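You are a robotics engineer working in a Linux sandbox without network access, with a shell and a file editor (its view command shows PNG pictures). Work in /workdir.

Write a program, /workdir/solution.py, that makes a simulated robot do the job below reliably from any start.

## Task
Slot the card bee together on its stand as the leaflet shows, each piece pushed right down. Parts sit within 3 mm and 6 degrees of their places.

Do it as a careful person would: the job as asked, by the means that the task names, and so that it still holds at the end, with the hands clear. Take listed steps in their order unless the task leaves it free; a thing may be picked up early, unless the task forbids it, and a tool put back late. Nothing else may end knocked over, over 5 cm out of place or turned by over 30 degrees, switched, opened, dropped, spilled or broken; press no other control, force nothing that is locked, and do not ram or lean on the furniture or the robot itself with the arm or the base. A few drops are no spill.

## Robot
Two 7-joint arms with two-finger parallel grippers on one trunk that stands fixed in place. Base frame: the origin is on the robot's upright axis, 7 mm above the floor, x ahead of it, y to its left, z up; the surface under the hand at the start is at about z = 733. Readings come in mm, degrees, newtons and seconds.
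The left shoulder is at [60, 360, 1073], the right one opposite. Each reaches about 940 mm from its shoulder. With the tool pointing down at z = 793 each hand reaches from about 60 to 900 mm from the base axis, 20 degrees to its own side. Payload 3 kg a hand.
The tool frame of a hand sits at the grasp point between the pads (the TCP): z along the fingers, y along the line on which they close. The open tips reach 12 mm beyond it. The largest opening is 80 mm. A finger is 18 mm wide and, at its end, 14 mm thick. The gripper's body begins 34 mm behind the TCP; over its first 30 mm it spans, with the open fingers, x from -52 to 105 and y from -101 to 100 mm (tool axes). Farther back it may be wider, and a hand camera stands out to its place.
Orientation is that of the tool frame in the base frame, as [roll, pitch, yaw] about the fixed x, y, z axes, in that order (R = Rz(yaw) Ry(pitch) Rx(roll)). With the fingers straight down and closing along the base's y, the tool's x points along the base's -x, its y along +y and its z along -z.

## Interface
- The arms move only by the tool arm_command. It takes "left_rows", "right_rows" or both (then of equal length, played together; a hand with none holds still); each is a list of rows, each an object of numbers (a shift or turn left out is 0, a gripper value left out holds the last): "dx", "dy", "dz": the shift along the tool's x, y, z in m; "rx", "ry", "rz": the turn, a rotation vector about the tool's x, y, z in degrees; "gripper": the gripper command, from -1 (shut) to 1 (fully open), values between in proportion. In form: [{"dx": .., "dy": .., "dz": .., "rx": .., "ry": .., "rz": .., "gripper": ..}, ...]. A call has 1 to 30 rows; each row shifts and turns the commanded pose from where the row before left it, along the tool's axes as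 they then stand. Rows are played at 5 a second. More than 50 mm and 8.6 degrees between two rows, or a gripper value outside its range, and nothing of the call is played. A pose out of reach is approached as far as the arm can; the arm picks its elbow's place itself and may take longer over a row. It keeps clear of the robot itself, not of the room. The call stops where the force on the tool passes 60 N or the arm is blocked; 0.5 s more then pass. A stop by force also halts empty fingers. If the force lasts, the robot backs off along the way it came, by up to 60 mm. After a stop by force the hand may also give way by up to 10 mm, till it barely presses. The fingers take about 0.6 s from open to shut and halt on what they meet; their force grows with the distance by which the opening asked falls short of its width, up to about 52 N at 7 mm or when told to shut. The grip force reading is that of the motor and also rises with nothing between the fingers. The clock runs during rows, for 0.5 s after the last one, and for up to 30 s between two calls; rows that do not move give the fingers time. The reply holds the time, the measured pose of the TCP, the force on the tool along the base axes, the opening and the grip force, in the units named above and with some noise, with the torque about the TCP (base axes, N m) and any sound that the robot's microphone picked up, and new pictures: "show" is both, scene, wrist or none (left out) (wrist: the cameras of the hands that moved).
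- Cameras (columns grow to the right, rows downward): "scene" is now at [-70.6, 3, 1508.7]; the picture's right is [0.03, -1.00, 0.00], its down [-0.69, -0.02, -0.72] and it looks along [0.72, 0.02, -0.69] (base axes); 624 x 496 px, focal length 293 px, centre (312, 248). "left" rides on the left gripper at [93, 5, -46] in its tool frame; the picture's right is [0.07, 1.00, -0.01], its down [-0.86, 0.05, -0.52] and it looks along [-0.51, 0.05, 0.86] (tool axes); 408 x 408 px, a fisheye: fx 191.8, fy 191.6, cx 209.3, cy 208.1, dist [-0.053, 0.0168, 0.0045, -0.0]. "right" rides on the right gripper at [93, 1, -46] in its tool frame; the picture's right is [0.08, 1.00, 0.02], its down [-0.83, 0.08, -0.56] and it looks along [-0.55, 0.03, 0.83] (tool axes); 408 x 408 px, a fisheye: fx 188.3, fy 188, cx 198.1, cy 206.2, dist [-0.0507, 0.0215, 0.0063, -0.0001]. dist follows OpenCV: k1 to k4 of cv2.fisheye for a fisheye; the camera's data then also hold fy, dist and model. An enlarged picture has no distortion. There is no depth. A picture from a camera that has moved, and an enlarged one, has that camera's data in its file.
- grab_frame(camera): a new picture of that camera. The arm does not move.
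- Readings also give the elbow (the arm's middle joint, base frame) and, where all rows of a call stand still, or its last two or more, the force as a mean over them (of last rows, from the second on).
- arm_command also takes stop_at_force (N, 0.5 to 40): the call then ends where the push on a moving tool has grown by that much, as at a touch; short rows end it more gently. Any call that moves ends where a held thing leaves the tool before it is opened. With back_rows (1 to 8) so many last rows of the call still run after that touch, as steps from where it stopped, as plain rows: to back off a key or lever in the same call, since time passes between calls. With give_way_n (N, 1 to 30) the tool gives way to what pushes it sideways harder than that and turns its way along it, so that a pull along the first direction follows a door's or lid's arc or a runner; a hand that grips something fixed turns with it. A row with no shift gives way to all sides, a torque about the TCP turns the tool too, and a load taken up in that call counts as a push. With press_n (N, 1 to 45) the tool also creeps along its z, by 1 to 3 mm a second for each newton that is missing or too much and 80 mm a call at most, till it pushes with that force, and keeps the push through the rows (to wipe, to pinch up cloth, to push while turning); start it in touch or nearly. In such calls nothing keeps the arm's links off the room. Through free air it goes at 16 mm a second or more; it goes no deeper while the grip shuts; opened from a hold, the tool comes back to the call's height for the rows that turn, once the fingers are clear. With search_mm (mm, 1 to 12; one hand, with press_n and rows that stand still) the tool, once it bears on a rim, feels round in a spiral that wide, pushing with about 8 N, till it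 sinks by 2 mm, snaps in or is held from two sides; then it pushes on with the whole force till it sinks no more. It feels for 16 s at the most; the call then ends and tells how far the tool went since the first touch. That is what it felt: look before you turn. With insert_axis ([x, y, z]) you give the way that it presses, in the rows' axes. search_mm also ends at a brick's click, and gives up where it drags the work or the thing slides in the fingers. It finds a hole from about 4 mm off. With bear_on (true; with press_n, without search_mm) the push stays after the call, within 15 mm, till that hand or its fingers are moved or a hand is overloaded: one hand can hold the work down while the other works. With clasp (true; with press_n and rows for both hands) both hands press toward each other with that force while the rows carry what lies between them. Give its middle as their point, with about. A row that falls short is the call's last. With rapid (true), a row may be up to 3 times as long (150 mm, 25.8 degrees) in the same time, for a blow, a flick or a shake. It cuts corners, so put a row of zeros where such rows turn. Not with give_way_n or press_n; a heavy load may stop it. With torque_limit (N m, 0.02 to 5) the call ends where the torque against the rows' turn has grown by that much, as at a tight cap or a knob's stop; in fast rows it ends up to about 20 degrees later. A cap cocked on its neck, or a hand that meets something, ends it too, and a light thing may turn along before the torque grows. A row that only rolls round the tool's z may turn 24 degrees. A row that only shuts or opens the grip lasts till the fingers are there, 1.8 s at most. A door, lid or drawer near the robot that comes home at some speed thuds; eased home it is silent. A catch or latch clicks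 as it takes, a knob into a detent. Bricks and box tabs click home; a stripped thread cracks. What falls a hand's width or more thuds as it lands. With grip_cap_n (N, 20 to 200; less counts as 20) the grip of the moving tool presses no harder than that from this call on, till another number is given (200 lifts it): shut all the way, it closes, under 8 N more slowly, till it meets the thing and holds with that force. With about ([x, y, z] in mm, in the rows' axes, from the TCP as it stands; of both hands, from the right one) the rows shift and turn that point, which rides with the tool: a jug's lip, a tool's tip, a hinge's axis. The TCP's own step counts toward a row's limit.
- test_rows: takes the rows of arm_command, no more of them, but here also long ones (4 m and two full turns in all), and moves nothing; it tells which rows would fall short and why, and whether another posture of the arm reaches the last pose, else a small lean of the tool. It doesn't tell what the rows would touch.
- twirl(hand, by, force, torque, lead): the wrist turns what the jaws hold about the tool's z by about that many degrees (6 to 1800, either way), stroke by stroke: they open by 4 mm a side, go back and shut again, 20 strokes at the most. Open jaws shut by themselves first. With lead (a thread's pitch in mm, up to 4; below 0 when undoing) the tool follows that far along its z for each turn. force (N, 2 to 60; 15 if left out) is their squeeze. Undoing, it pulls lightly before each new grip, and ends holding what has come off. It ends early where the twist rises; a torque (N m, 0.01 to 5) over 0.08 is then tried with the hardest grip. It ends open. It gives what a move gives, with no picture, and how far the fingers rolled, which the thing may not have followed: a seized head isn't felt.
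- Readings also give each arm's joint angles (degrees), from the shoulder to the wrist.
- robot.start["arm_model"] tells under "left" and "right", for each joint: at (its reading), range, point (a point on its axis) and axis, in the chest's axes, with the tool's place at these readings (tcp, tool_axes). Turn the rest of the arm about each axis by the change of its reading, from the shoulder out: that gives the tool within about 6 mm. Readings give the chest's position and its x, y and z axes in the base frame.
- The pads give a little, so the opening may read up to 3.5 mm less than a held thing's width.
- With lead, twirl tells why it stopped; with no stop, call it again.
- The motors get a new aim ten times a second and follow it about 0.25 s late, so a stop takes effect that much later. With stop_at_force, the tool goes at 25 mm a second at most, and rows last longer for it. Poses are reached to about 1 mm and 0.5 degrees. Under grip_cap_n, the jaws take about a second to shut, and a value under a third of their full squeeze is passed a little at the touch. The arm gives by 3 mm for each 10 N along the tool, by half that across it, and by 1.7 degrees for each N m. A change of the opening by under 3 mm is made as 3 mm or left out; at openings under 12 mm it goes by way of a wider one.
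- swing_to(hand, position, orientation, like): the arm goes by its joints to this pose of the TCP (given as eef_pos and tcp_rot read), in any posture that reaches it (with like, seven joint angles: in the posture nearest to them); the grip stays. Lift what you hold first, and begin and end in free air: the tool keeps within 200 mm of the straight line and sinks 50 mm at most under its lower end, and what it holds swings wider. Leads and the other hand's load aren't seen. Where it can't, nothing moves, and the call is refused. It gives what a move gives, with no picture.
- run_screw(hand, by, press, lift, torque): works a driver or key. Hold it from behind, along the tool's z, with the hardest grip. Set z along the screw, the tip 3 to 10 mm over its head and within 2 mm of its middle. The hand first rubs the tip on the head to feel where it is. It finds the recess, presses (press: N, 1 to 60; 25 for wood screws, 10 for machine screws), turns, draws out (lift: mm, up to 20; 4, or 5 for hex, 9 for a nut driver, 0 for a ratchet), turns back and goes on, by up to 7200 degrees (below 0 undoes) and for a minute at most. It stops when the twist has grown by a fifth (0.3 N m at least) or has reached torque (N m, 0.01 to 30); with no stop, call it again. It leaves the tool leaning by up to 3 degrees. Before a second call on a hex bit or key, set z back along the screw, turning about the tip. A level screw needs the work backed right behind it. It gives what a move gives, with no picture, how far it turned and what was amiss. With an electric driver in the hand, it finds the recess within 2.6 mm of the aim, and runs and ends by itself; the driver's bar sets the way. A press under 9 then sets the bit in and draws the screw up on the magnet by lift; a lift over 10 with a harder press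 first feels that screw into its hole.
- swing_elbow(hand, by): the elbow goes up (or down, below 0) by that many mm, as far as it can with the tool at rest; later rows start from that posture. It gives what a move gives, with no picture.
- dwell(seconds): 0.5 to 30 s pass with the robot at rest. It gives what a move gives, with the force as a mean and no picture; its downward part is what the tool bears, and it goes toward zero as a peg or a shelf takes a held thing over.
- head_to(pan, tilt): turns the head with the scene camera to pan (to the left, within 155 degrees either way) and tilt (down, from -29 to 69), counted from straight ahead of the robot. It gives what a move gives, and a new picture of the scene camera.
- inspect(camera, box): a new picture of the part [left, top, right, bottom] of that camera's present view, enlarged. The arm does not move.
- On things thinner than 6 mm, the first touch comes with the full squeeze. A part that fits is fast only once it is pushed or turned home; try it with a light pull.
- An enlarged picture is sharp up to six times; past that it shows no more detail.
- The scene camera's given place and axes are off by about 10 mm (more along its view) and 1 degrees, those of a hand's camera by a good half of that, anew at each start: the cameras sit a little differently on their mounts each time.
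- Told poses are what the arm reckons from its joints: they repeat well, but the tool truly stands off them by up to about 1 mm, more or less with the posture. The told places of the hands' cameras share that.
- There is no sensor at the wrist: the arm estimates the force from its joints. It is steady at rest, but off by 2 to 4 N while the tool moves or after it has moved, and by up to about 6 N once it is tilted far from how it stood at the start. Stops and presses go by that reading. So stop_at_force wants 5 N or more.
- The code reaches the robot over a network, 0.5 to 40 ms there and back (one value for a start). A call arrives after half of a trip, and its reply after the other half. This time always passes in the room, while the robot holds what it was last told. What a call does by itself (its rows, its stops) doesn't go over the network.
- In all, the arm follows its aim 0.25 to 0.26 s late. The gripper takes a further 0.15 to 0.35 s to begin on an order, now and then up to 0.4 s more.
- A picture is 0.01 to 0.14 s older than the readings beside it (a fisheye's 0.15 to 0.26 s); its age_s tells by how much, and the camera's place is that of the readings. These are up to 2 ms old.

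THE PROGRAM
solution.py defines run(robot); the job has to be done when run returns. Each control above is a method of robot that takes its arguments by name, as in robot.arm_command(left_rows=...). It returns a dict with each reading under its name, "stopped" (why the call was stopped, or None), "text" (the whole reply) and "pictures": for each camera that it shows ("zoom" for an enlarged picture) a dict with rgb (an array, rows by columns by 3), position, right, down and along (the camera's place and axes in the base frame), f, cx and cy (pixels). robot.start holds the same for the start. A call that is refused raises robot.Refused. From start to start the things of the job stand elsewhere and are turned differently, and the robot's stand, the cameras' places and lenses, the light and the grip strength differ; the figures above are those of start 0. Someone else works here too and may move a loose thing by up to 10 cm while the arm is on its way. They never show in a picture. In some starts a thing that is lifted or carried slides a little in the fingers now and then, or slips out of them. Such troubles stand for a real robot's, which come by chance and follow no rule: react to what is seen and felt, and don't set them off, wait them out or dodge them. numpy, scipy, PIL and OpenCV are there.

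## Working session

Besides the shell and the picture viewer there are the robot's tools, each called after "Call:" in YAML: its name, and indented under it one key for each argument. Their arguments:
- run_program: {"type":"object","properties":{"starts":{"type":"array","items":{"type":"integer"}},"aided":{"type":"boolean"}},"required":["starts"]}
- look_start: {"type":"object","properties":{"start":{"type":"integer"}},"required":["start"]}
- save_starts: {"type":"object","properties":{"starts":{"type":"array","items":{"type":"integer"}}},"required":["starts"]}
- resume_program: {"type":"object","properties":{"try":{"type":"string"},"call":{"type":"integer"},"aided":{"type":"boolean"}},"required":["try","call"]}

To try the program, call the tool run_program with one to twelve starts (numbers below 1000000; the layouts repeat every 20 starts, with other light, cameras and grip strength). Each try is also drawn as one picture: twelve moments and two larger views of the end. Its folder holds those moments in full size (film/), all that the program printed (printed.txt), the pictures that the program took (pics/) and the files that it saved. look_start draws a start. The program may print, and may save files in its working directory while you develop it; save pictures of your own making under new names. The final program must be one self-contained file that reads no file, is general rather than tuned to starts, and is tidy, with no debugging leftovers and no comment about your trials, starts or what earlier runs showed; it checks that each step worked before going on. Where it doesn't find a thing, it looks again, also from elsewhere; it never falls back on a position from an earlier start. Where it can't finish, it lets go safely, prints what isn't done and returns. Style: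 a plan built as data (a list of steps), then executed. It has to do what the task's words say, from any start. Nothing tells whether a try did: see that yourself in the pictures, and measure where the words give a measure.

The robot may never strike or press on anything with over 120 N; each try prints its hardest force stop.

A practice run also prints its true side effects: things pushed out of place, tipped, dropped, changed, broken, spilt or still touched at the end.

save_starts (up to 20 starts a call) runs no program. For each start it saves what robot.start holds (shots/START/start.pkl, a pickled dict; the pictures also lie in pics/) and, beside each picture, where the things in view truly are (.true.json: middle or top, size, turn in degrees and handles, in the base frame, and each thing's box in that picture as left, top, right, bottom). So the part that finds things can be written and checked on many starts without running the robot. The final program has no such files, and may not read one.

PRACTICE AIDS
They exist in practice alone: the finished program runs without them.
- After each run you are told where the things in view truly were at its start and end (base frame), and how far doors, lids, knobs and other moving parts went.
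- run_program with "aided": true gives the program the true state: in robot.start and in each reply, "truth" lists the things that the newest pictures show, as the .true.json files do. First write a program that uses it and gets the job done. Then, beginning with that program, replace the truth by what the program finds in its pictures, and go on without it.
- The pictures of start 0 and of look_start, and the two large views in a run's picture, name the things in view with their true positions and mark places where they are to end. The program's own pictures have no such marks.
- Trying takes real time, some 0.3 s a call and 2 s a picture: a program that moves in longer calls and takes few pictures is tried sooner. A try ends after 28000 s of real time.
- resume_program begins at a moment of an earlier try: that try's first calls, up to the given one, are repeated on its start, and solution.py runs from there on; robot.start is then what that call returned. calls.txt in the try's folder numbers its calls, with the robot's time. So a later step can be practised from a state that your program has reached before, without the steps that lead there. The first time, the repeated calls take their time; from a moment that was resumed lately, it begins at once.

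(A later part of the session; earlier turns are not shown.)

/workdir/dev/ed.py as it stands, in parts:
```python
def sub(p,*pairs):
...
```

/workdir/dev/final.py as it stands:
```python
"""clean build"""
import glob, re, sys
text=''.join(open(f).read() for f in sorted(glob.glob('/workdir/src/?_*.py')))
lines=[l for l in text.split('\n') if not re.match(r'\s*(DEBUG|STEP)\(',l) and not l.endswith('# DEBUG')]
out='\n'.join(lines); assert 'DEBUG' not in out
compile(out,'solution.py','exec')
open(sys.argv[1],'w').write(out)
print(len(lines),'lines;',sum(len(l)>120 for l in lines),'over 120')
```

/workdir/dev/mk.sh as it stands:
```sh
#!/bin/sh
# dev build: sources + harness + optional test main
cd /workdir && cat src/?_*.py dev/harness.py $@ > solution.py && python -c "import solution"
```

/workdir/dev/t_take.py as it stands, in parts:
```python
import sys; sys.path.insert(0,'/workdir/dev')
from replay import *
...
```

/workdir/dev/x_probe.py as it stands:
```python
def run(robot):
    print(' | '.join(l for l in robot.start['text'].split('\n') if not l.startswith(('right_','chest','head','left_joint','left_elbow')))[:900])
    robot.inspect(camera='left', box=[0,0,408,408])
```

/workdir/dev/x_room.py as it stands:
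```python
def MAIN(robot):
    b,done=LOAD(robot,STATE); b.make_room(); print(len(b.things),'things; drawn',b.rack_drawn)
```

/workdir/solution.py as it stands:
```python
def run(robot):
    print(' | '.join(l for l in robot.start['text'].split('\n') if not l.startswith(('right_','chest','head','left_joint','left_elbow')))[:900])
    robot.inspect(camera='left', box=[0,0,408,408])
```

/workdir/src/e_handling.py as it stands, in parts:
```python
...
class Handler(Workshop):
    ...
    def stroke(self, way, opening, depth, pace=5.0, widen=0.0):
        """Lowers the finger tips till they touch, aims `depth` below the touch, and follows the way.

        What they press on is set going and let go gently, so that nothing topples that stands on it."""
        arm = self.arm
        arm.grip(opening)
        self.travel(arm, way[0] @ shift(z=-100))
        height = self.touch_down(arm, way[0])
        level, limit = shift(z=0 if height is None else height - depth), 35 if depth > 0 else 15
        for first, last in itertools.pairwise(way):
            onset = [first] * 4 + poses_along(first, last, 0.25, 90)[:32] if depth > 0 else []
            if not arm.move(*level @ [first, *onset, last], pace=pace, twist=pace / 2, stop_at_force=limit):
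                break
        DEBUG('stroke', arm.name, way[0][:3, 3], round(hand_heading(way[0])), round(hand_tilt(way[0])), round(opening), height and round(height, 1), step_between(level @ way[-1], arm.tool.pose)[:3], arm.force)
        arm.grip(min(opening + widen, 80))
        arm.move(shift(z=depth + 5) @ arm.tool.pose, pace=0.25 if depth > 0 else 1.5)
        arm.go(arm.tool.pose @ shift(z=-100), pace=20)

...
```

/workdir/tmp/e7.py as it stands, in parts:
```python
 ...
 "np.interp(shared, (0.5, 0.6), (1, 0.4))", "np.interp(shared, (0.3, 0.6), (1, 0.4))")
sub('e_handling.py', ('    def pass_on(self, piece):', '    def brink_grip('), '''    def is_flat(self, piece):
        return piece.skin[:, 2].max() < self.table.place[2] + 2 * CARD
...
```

Call:
resume_program:
  try: "065_start908"
  call: 44

```text
start 908: the program ran to its end; ended at 199 s after 33 calls; force stops 0; side effects: none; picture: runs/073_start908/film.png
truly, at the start (base frame, mm): bee stand middle [627.0, -340.0, 749.0], turned -56.0 degrees; card bee body middle [716.0, -77.0, 783.0], turned -103.0 degrees; small black card disc middle [594.0, 42.0, 765.0], turned 77.0 degrees; yellow card disc middle [572.0, -29.0, 771.0], turned 74.0 degrees; large black card disc middle [592.0, 6.0, 775.0], turned 77.0 degrees; yellow card disc middle [557.0, -110.0, 771.0], turned 85.0 degrees; small black card disc middle [565.0, -81.0, 765.0], turned 77.0 degrees; card wing middle [677.0, 3.0, 780.0], turned -103.0 degrees; card wing middle [659.0, -74.0, 780.0], turned -103.0 degrees; card feeler piece middle [611.0, -176.0, 771.0], turned 77.0 degrees; bee parts rack middle [627.0, -67.0, 746.0], turned -103.0 degrees; bee leaflet middle [875.0, -352.0, 867.0], turned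 -95.0 degrees
truly, at the end (base frame, mm): bee stand middle [627.0, -340.0, 749.0], turned -56.0 degrees; card bee body middle [715.0, 71.0, 783.0], turned -106.0 degrees; small black card disc middle [599.0, 196.0, 765.0], turned 74.0 degrees; yellow card disc middle [573.0, 125.0, 771.0], turned 71.0 degrees; large black card disc middle [601.0, 180.0, 769.0], turned 74.0 degrees; yellow card disc middle [555.0, 45.0, 771.0], turned 83.0 degrees; small black card disc middle [564.0, 74.0, 765.0], turned 74.0 degrees; card wing middle [680.0, 152.0, 780.0], turned -106.0 degrees; card wing middle [659.0, 76.0, 780.0], turned -106.0 degrees; card feeler piece middle [606.0, -23.0, 771.0], turned 74.0 degrees
9 things; drawn [ -0.6 151.7   0. ]
```

```bash
cd /workdir; echo "STATE='/workdir/runs/065_start919/state44.pkl'" > /tmp/p.py; sh dev/mk.sh dev/x_room.py /tmp/p.py
```

```text
(no output)
```

Call:
resume_program:
  try: "065_start919"
  call: 44

```text
start 919: the program ran to its end; ended at 181 s after 31 calls; force stops 0; side effects: none; picture: runs/074_start919/film.png
truly, at the start (base frame, mm): bee stand middle [722.0, -170.0, 755.0], turned -117.0 degrees; card bee body middle [790.0, 119.0, 792.0], turned -92.0 degrees; small black card disc middle [636.0, 220.0, 772.0], turned 88.0 degrees; yellow card disc middle [632.0, 129.0, 779.0], turned 88.0 degrees; large black card disc middle [636.0, 184.0, 783.0], turned 85.0 degrees; yellow card disc middle [628.0, 39.0, 779.0], turned 88.0 degrees; small black card disc middle [630.0, 84.0, 772.0], turned 88.0 degrees; card wing middle [733.0, 196.0, 789.0], turned -92.0 degrees; card wing middle [729.0, 110.0, 789.0], turned -92.0 degrees; card feeler piece middle [699.0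, -8.0, 778.0], turned 89.0 degrees; bee parts rack middle [694.0, 112.0, 751.0], turned -92.0 degrees
truly, at the end (base frame, mm): bee stand middle [722.0, -170.0, 755.0], turned -117.0 degrees; card bee body middle [792.0, 226.0, 792.0], turned -94.0 degrees; small black card disc middle [640.0, 332.0, 772.0], turned 86.0 degrees; yellow card disc middle [634.0, 241.0, 779.0], turned 86.0 degrees; large black card disc middle [639.0, 295.0, 783.0], turned 84.0 degrees; yellow card disc middle [628.0, 150.0, 779.0], turned 86.0 degrees; small black card disc middle [631.0, 196.0, 772.0], turned 86.0 degrees; card wing middle [736.0, 304.0, 789.0], turned -94.0 degrees; card wing middle [731.0, 219.0, 789.0], turned -94.0 degrees; card feeler piece middle [698.0, 102.0, 778.0], turned 87.0 degrees
11 things; drawn [  2.1 109.7   0. ]
```

```bash
cd /workdir; cp tmp/clean_059.py solution.py; grep -h stroke runs/07[34]*/log.txt
```

```text
17|157s stroke left [518.9 -90.7 757.6] 167 20 76 -1.2 [-3.6 -3.4 -4.2] [ 0.  -5.  10.2]
16|137s stroke left [582.8  64.4 763. ] 178 20 76 -1.1 [-2.5 -4.2 -4.7] [ 0.2 -6.4 10.9]
```

```bash
cd /workdir; sed -n 51,67p runs/073_start908/calls.txt | awk '{printf "%s:%s:%s ", $1,$2,substr($4,1,4)}'; echo; cp dev/x_probe.py solution.py
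```

```text
51:108.3:arm_ 52:110.2:arm_ 53:114.5:arm_ 54:121.1:arm_ 55:127.6:arm_ 56:134.1:arm_ 57:140.6:arm_ 58:147.1:arm_ 59:153.6:arm_ 60:160.1:arm_ 61:165.4:arm_ 62:166.1:arm_ 63:172.7:arm_ 64:175.6:arm_ 65:177.1:arm_ 66:181.7:arm_ 67:183.4:arm_ 
```

Call:
resume_program:
  try: "073_start908"
  call: 61

```text
start 908: the program ran to its end; ended at 165 s after 1 calls; force stops 0; side effects: bee board is still touched; picture: runs/075_start908/film.png
truly, at the start (base frame, mm): bee stand middle [627.0, -340.0, 749.0], turned -56.0 degrees; card bee body middle [716.0, -77.0, 783.0], turned -103.0 degrees; small black card disc middle [594.0, 42.0, 765.0], turned 77.0 degrees; yellow card disc middle [572.0, -29.0, 771.0], turned 74.0 degrees; large black card disc middle [592.0, 6.0, 775.0], turned 77.0 degrees; yellow card disc middle [557.0, -110.0, 771.0], turned 85.0 degrees; small black card disc middle [565.0, -81.0, 765.0], turned 77.0 degrees; card wing middle [677.0, 3.0, 780.0], turned -103.0 degrees; card wing middle [659.0, -74.0, 780.0], turned -103.0 degrees; card feeler piece middle [611.0, -176.0, 771.0], turned 77.0 degrees; bee parts rack middle [627.0, -67.0, 746.0], turned -103.0 degrees; bee leaflet middle [875.0, -352.0, 867.0], turned -95.0 degrees
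truly, at the end (base frame, mm): bee stand middle [627.0, -340.0, 749.0], turned -56.0 degrees; card bee body middle [716.0, 67.0, 783.0], turned -105.0 degrees; small black card disc middle [599.0, 192.0, 765.0], turned 75.0 degrees; yellow card disc middle [574.0, 121.0, 771.0], turned 72.0 degrees; large black card disc middle [601.0, 176.0, 769.0], turned 75.0 degrees; yellow card disc middle [556.0, 40.0, 771.0], turned 83.0 degrees; small black card disc middle [565.0, 69.0, 765.0], turned 75.0 degrees; card wing middle [659.0, 72.0, 780.0], turned -105.0 degrees; card feeler piece middle [608.0, -27.0, 770.0], turned 75.0 degrees; bee parts rack middle [628.0, 81.0, 745.0], turned -105.0 degrees
clock: 165.4 | left_eef_pos: [520.1, 65.7, 756.3] | left_tcp_rot: [-180.0, 19.8, 166.2] | left_ft_force: [0.0, -5.0, 10.2] | left_moment: [0.11, -0.06, -0.28] | left_grip_width: 74.5 | left_finger_force: 0.2 | left joints allow a turn about the tool's z of: [300.0, -160.0]
```

```bash
cd /workdir; cp tmp/clean_059.py solution.py
```

```text
(no output)
```

```bash
cd /workdir; cat > /tmp/e.py <<'EOF'
import sys; sys.path.insert(0,'/workdir/dev')
from ed import sub
sub('e_handling.py','gently, so that nothing topples that stands on it.','gently, for the sake of what stands on it.')
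EOF
python /tmp/e.py; python dev/final.py solution.py; python dev/lint.py solution.py; python -c "import solution"; cp solution.py tmp/clean_076.py; cp -r src src_076; diff tmp/clean_059.py solution.py | grep -c '^[<>]'
```

```text
2414 lines; 0 over 120
22
```

Call:
run_program:
  starts: [1002,1004,1006,1007,1008,1010,1012,1015,1017,1019]

```text
start 1002: the program ran to its end; ended at 981 s after 633 calls; force stops 0; side effects: none; picture: runs/076_start1002/film.png
truly, at the start (base frame, mm): bee stand middle [724.0, -182.0, 755.0], turned -76.0 degrees; card bee body middle [858.0, 87.0, 789.0], turned -105.0 degrees; small black card disc middle [734.0, 222.0, 771.0], turned 72.0 degrees; yellow card disc middle [707.0, 139.0, 777.0], turned 72.0 degrees; large black card disc middle [721.0, 180.0, 781.0], turned 72.0 degrees; yellow card disc middle [688.0, 65.0, 777.0], turned 66.0 degrees; small black card disc middle [692.0, 110.0, 771.0], turned 62.0 degrees; card wing middle [817.0, 174.0, 786.0], turned -108.0 degrees; card wing middle [791.0, 97.0, 786.0], turned -108.0 degrees; card feeler piece middle [744.0, 3.0, 777.0], turned 69.0 degrees
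truly, at the end (base frame, mm): bee stand middle [593.0, -94.0, 755.0], turned -66.0 degrees; card bee body middle [592.0, -93.0, 795.0], turned -66.0 degrees; small black card disc middle [578.0, -63.0, 813.0], turned 114.0 degrees; yellow card disc middle [588.0, -84.0, 814.0], turned 114.0 degrees; large black card disc middle [598.0, -105.0, 814.0], turned 113.0 degrees; yellow card disc middle [607.0, -126.0, 814.0], turned 114.0 degrees; small black card disc middle [617.0, -147.0, 813.0], turned 114.0 degrees; card wing middle [583.0, -111.0, 860.0], turned 114.0 degrees; card wing middle [613.0, -98.0, 860.0], turned -67.0 degrees; card feeler piece middle [563.0, -27.0, 841.0], turned 113.0 degrees
far wing: the left arm was stopped on its way

start 1004: the program ran to its end; ended at 797 s after 510 calls; force stops 0; side effects: none; picture: runs/076_start1004/film.png
truly, at the start (base frame, mm): bee stand middle [653.0, -367.0, 753.0], turned -61.0 degrees; card bee body middle [825.0, -108.0, 789.0], turned -105.0 degrees; small black card disc middle [663.0, 2.0, 770.0], turned 84.0 degrees; yellow card disc middle [654.0, -88.0, 777.0], turned 84.0 degrees; large black card disc middle [656.0, -34.0, 781.0], turned 83.0 degrees; yellow card disc middle [645.0, -179.0, 777.0], turned 84.0 degrees; small black card disc middle [649.0, -134.0, 770.0], turned -95.0 degrees; card wing middle [758.0, -27.0, 786.0], turned -96.0 degrees; card wing middle [750.0, -113.0, 786.0], turned -96.0 degrees; card feeler piece middle [709.0, -244.0, 776.0], turned 65.0 degrees; bee parts rack middle [715.0, -110.0, 749.0], turned -96.0 degrees
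truly, at the end (base frame, mm): bee stand middle [488.0, -182.0, 753.0], turned -64.0 degrees; card bee body middle [488.0, -181.0, 795.0], turned -64.0 degrees; small black card disc middle [473.0, -149.0, 815.0], turned 116.0 degrees; yellow card disc middle [483.0, -171.0, 815.0], turned 116.0 degrees; large black card disc middle [494.0, -193.0, 815.0], turned 116.0 degrees; yellow card disc middle [504.0, -214.0, 815.0], turned 116.0 degrees; small black card disc middle [515.0, -236.0, 815.0], turned -64.0 degrees; card wing middle [509.0, -185.0, 863.0], turned -64.0 degrees; card wing middle [477.0, -201.0, 863.0], turned -65.0 degrees; card feeler piece middle [455.0, -112.0, 844.0], turned 113.0 degrees

start 1006: the program ran to its end; ended at 1626 s after 1081 calls; force stops 0; side effects: none; picture: runs/076_start1006/film.png
truly, at the start (base frame, mm): bee stand middle [757.0, -151.0, 753.0], turned -99.0 degrees; card bee body middle [847.0, 178.0, 789.0], turned -79.0 degrees; small black card disc middle [661.0, 232.0, 770.0], turned 105.0 degrees; yellow card disc middle [684.0, 144.0, 776.0], turned 105.0 degrees; large black card disc middle [664.0, 198.0, 780.0], turned 109.0 degrees; yellow card disc middle [707.0, 57.0, 776.0], turned 105.0 degrees; small black card disc middle [695.0, 100.0, 770.0], turned 105.0 degrees; card wing middle [760.0, 237.0, 786.0], turned -75.0 degrees; card wing middle [782.0, 154.0, 786.0], turned -75.0 degrees; card feeler piece middle [787.0, 33.0, 776.0], turned -75.0 degrees; bee parts rack middle [748.0, 145.0, 749.0], turned -75.0 degrees
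truly, at the end (base frame, mm): bee stand middle [599.0, -68.0, 753.0], turned -65.0 degrees; card bee body middle [599.0, -67.0, 795.0], turned -65.0 degrees; small black card disc middle [584.0, -36.0, 814.0], turned 115.0 degrees; yellow card disc middle [594.0, -58.0, 814.0], turned 115.0 degrees; large black card disc middle [605.0, -79.0, 815.0], turned 115.0 degrees; yellow card disc middle [615.0, -101.0, 814.0], turned 115.0 degrees; small black card disc middle [625.0, -123.0, 814.0], turned 115.0 degrees; card wing middle [734.0, 401.0, 786.0], turned -80.0 degrees; card wing middle [748.0, 317.0, 786.0], turned -80.0 degrees; card feeler piece middle [486.0, 585.0, 756.0], turned -6.0 degrees; bee parts rack middle [713.0, 311.0, 749.0], turned -80.0 degrees
feelers onto the head: the left arm was stopped on its way
feelers onto the head: the left arm was stopped on its way
feelers onto the head: the left arm was stopped on its way
feelers onto the head: the fingers met something at the feeler piece
feelers onto the head: the feeler piece is not where it was
feelers onto the head: the feeler piece is not where it was
feelers onto the head: the feeler piece is not where it was
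feelers onto the head: the feeler piece is not where it was
feelers onto the head: the feeler piece is not where it was
feelers onto the head: the fingers met something at the feeler piece
feelers onto the head: the feeler piece is not where it was
feelers onto the head: the feeler piece is not where it was
Not done: feelers onto the head; check what the wings will cover; far wing; near wing; slide the rack back; check the whole bee

start 1007: the program ran to its end; ended at 745 s after 478 calls; force stops 0; side effects: none; picture: runs/076_start1007/film.png
truly, at the start (base frame, mm): bee stand middle [651.0, -301.0, 751.0], turned -99.0 degrees; card bee body middle [758.0, 7.0, 789.0], turned -94.0 degrees; small black card disc middle [598.0, 120.0, 769.0], turned 86.0 degrees; yellow card disc middle [591.0, 23.0, 776.0], turned 86.0 degrees; large black card disc middle [594.0, 72.0, 780.0], turned 86.0 degrees; yellow card disc middle [584.0, -73.0, 776.0], turned 86.0 degrees; small black card disc middle [585.0, -34.0, 769.0], turned 83.0 degrees; card wing middle [700.0, 91.0, 786.0], turned -94.0 degrees; card wing middle [693.0, 0.0, 786.0], turned -94.0 degrees; card feeler piece middle [659.0, -114.0, 775.0], turned 90.0 degrees; bee parts rack middle [656.0, 3.0, 746.0], turned -94.0 degrees
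truly, at the end (base frame, mm): bee stand middle [472.0, -191.0, 751.0], turned -65.0 degrees; card bee body middle [471.0, -190.0, 796.0], turned -66.0 degrees; small black card disc middle [456.0, -156.0, 816.0], turned 114.0 degrees; yellow card disc middle [466.0, -180.0, 816.0], turned 114.0 degrees; large black card disc middle [477.0, -203.0, 817.0], turned 114.0 degrees; yellow card disc middle [487.0, -226.0, 816.0], turned 114.0 degrees; small black card disc middle [498.0, -250.0, 816.0], turned 115.0 degrees; card wing middle [494.0, -195.0, 867.0], turned -66.0 degrees; card wing middle [460.0, -210.0, 867.0], turned -67.0 degrees; card feeler piece middle [438.0, -117.0, 847.0], turned 114.0 degrees

start 1008: the program ran to its end; ended at 1263 s after 788 calls; force stops 0; side effects: none; picture: runs/076_start1008/film.png
truly, at the start (base frame, mm): bee stand middle [627.0, -340.0, 749.0], turned -56.0 degrees; card bee body middle [716.0, -77.0, 783.0], turned -103.0 degrees; small black card disc middle [594.0, 42.0, 765.0], turned 77.0 degrees; yellow card disc middle [572.0, -29.0, 771.0], turned 74.0 degrees; large black card disc middle [592.0, 6.0, 775.0], turned 77.0 degrees; yellow card disc middle [557.0, -110.0, 771.0], turned 86.0 degrees; small black card disc middle [565.0, -81.0, 765.0], turned 77.0 degrees; card wing middle [677.0, 3.0, 780.0], turned -103.0 degrees; card wing middle [659.0, -74.0, 780.0], turned -103.0 degrees; card feeler piece middle [611.0, -176.0, 771.0], turned 77.0 degrees; bee leaflet middle [875.0, -352.0, 867.0], turned -95.0 degrees; bee parts rack middle [627.0, -67.0, 746.0], turned -103.0 degrees
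truly, at the end (base frame, mm): bee stand middle [451.0, -221.0, 749.0], turned -65.0 degrees; card bee body middle [451.0, -221.0, 788.0], turned -65.0 degrees; small black card disc middle [437.0, -191.0, 806.0], turned 115.0 degrees; yellow card disc middle [447.0, -211.0, 806.0], turned 115.0 degrees; large black card disc middle [456.0, -231.0, 807.0], turned 116.0 degrees; yellow card disc middle [465.0, -252.0, 806.0], turned 115.0 degrees; small black card disc middle [475.0, -272.0, 806.0], turned -65.0 degrees; card wing middle [442.0, -238.0, 851.0], turned -65.0 degrees; card wing middle [470.0, -225.0, 851.0], turned -65.0 degrees; card feeler piece middle [422.0, -157.0, 833.0], turned 115.0 degrees
far wing: the left arm was stopped on its way
near wing: the wing did not slide along

start 1010: the program ran to its end; ended at 792 s after 528 calls; force stops 0; side effects: none; picture: runs/076_start1010/film.png
truly, at the start (base frame, mm): bee stand middle [709.0, -172.0, 746.0], turned -87.0 degrees; card bee body middle [801.0, 133.0, 780.0], turned -94.0 degrees; small black card disc middle [658.0, 204.0, 762.0], turned 96.0 degrees; yellow card disc middle [665.0, 127.0, 769.0], turned -83.0 degrees; large black card disc middle [668.0, 171.0, 772.0], turned 95.0 degrees; yellow card disc middle [676.0, 44.0, 769.0], turned 96.0 degrees; small black card disc middle [665.0, 91.0, 762.0], turned 114.0 degrees; card wing middle [750.0, 196.0, 777.0], turned -84.0 degrees; card wing middle [759.0, 117.0, 777.0], turned -84.0 degrees; card feeler piece middle [753.0, -4.0, 768.0], turned -84.0 degrees; bee parts rack middle [726.0, 113.0, 743.0], turned -84.0 degrees
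truly, at the end (base frame, mm): bee stand middle [561.0, -122.0, 746.0], turned -65.0 degrees; card bee body middle [561.0, -121.0, 786.0], turned -65.0 degrees; small black card disc middle [547.0, -91.0, 803.0], turned -65.0 degrees; yellow card disc middle [557.0, -112.0, 804.0], turned -65.0 degrees; large black card disc middle [566.0, -132.0, 804.0], turned 116.0 degrees; yellow card disc middle [576.0, -153.0, 804.0], turned -65.0 degrees; small black card disc middle [585.0, -173.0, 803.0], turned -66.0 degrees; card wing middle [580.0, -125.0, 848.0], turned -64.0 degrees; card wing middle [551.0, -139.0, 848.0], turned -66.0 degrees; card feeler piece middle [532.0, -57.0, 831.0], turned -65.0 degrees

start 1012: the program ran to its end; ended at 800 s after 515 calls; force stops 0; side effects: none; picture: runs/076_start1012/film.png
truly, at the start (base frame, mm): bee stand middle [690.0, -244.0, 758.0], turned -112.0 degrees; card bee body middle [796.0, 28.0, 796.0], turned -99.0 degrees; small black card disc middle [648.0, 140.0, 776.0], turned 77.0 degrees; yellow card disc middle [629.0, 49.0, 783.0], turned 80.0 degrees; large black card disc middle [647.0, 114.0, 786.0], turned 77.0 degrees; yellow card disc middle [618.0, -46.0, 783.0], turned 84.0 degrees; small black card disc middle [625.0, 11.0, 776.0], turned -99.0 degrees; card wing middle [745.0, 115.0, 792.0], turned -99.0 degrees; card wing middle [731.0, 26.0, 792.0], turned -99.0 degrees; card feeler piece middle [681.0, -82.0, 782.0], turned 89.0 degrees; bee parts rack middle [694.0, 32.0, 753.0], turned -99.0 degrees
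truly, at the end (base frame, mm): bee stand middle [501.0, -171.0, 758.0], turned -65.0 degrees; card bee body middle [501.0, -171.0, 802.0], turned -65.0 degrees; small black card disc middle [485.0, -137.0, 822.0], turned 115.0 degrees; yellow card disc middle [496.0, -160.0, 823.0], turned 114.0 degrees; large black card disc middle [507.0, -183.0, 823.0], turned 115.0 degrees; yellow card disc middle [517.0, -206.0, 823.0], turned 115.0 degrees; small black card disc middle [528.0, -229.0, 822.0], turned -65.0 degrees; card wing middle [522.0, -176.0, 873.0], turned -66.0 degrees; card wing middle [491.0, -190.0, 873.0], turned -66.0 degrees; card feeler piece middle [468.0, -98.0, 853.0], turned 115.0 degrees
body into the stand: the body slipped out of the fingers

start 1015: the program ran to its end; ended at 804 s after 510 calls; force stops 0; side effects: none; picture: runs/076_start1015/film.png
truly, at the start (base frame, mm): bee stand middle [677.0, -206.0, 752.0], turned -94.0 degrees; card bee body middle [778.0, 146.0, 787.0], turned -73.0 degrees; small black card disc middle [594.0, 182.0, 769.0], turned 108.0 degrees; yellow card disc middle [622.0, 111.0, 775.0], turned 111.0 degrees; large black card disc middle [608.0, 140.0, 779.0], turned 108.0 degrees; yellow card disc middle [650.0, 13.0, 775.0], turned 108.0 degrees; small black card disc middle [636.0, 56.0, 769.0], turned 108.0 degrees; card wing middle [691.0, 194.0, 784.0], turned -72.0 degrees; card wing middle [718.0, 114.0, 784.0], turned -72.0 degrees; card feeler piece middle [744.0, -1.0, 775.0], turned 107.0 degrees; bee parts rack middle [685.0, 103.0, 748.0], turned -72.0 degrees
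truly, at the end (base frame, mm): bee stand middle [562.0, -121.0, 752.0], turned -65.0 degrees; card bee body middle [561.0, -120.0, 793.0], turned -65.0 degrees; small black card disc middle [547.0, -89.0, 812.0], turned 114.0 degrees; yellow card disc middle [557.0, -110.0, 813.0], turned -64.0 degrees; large black card disc middle [567.0, -132.0, 813.0], turned 117.0 degrees; yellow card disc middle [576.0, -154.0, 813.0], turned 115.0 degrees; small black card disc middle [586.0, -175.0, 812.0], turned 115.0 degrees; card wing middle [582.0, -124.0, 860.0], turned -65.0 degrees; card wing middle [552.0, -139.0, 860.0], turned -66.0 degrees; card feeler piece middle [530.0, -53.0, 841.0], turned -66.0 degrees

start 1017: the program ran to its end; ended at 677 s after 494 calls; force stops 0; side effects: none; picture: runs/076_start1017/film.png
truly, at the start (base frame, mm): bee stand middle [597.0, -189.0, 748.0], turned -112.0 degrees; card bee body middle [771.0, 78.0, 785.0], turned -100.0 degrees; small black card disc middle [624.0, 206.0, 766.0], turned -104.0 degrees; yellow card disc middle [602.0, 116.0, 773.0], turned 76.0 degrees; large black card disc middle [613.0, 161.0, 776.0], turned 76.0 degrees; yellow card disc middle [579.0, 25.0, 773.0], turned 76.0 degrees; small black card disc middle [590.0, 70.0, 766.0], turned 76.0 degrees; card wing middle [717.0, 162.0, 782.0], turned -104.0 degrees; card wing middle [695.0, 77.0, 782.0], turned -104.0 degrees; card feeler piece middle [641.0, -36.0, 772.0], turned 76.0 degrees; bee leaflet middle [892.0, -199.0, 864.0], turned -98.0 degrees; bee parts rack middle [660.0, 85.0, 744.0], turned -104.0 degrees; crimper frame middle [814.0, -268.0, 1410.0], turned -96.0 degrees
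truly, at the end (base frame, mm): bee stand middle [430.0, -229.0, 748.0], turned -65.0 degrees; card bee body middle [430.0, -228.0, 792.0], turned -65.0 degrees; small black card disc middle [414.0, -195.0, 811.0], turned 116.0 degrees; yellow card disc middle [424.0, -218.0, 812.0], turned 115.0 degrees; large black card disc middle [435.0, -241.0, 812.0], turned 115.0 degrees; yellow card disc middle [446.0, -263.0, 812.0], turned 115.0 degrees; small black card disc middle [456.0, -285.0, 811.0], turned 115.0 degrees; card wing middle [451.0, -233.0, 861.0], turned -65.0 degrees; card wing middle [420.0, -248.0, 861.0], turned -64.0 degrees; card feeler piece middle [396.0, -158.0, 842.0], turned 115.0 degrees; thumb nut middle [734.0, -626.0, 1368.0], turned -96.0 degrees; thumb nut middle [739.0, -577.0, 1368.0], turned -96.0 degrees
body into the stand: the body slipped out of the fingers

start 1019: the program ran to its end; ended at 718 s after 490 calls; force stops 0; side effects: none; picture: runs/076_start1019/film.png
truly, at the start (base frame, mm): bee stand middle [722.0, -169.0, 755.0], turned -117.0 degrees; card bee body middle [790.0, 119.0, 792.0], turned -92.0 degrees; small black card disc middle [636.0, 220.0, 772.0], turned 88.0 degrees; yellow card disc middle [632.0, 130.0, 779.0], turned 88.0 degrees; large black card disc middle [636.0, 184.0, 783.0], turned 85.0 degrees; yellow card disc middle [628.0, 39.0, 779.0], turned 88.0 degrees; small black card disc middle [630.0, 84.0, 772.0], turned 88.0 degrees; card wing middle [732.0, 196.0, 789.0], turned -92.0 degrees; card wing middle [729.0, 111.0, 789.0], turned -92.0 degrees; card feeler piece middle [699.0, -7.0, 778.0], turned 88.0 degrees; bee parts rack middle [694.0, 112.0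, 751.0], turned -92.0 degrees
truly, at the end (base frame, mm): bee stand middle [554.0, -132.0, 755.0], turned -65.0 degrees; card bee body middle [553.0, -132.0, 798.0], turned -65.0 degrees; small black card disc middle [539.0, -100.0, 817.0], turned 115.0 degrees; yellow card disc middle [549.0, -122.0, 817.0], turned 115.0 degrees; large black card disc middle [559.0, -144.0, 817.0], turned 117.0 degrees; yellow card disc middle [569.0, -166.0, 817.0], turned 115.0 degrees; small black card disc middle [579.0, -188.0, 817.0], turned 115.0 degrees; card wing middle [574.0, -136.0, 865.0], turned -63.0 degrees; card wing middle [544.0, -151.0, 865.0], turned -66.0 degrees; card feeler piece middle [522.0, -63.0, 846.0], turned 114.0 degrees
```

```bash
cd /workdir && cmp solution.py tmp/clean_076.py && echo same; ls runs | tail -12; ls runs/076_start1006; cat runs/076_start1006/printed.txt; wc -l runs/076_start1006/calls.txt; ls runs/076_start1006/pics | wc -l; wc -l src/*.py
```

```text
same
074_start919
075_start908
076_start1002
076_start1004
076_start1006
076_start1007
076_start1008
076_start1010
076_start1012
076_start1015
076_start1017
076_start1019
calls.txt
film
film.png
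pics
printed.txt
solution.py
feelers onto the head: the left arm was stopped on its way
feelers onto the head: the left arm was stopped on its way
feelers onto the head: the left arm was stopped on its way
feelers onto the head: the fingers met something at the feeler piece
feelers onto the head: the feeler piece is not where it was
feelers onto the head: the feeler piece is not where it was
feelers onto the head: the feeler piece is not where it was
feelers onto the head: the feeler piece is not where it was
feelers onto the head: the feeler piece is not where it was
feelers onto the head: the fingers met something at the feeler piece
feelers onto the head: the feeler piece is not where it was
feelers onto the head: the feeler piece is not where it was
Not done: feelers onto the head; check what the wings will cover; far wing; near wing; slide the rack back; check the whole bee
1081 runs/076_start1006/calls.txt
572
   335 src/a_geometry.py
   387 src/b_vision.py
   167 src/c_robot.py
   512 src/d_scene.py
   607 src/e_handling.py
   443 src/f_job.py
  2451 total
```

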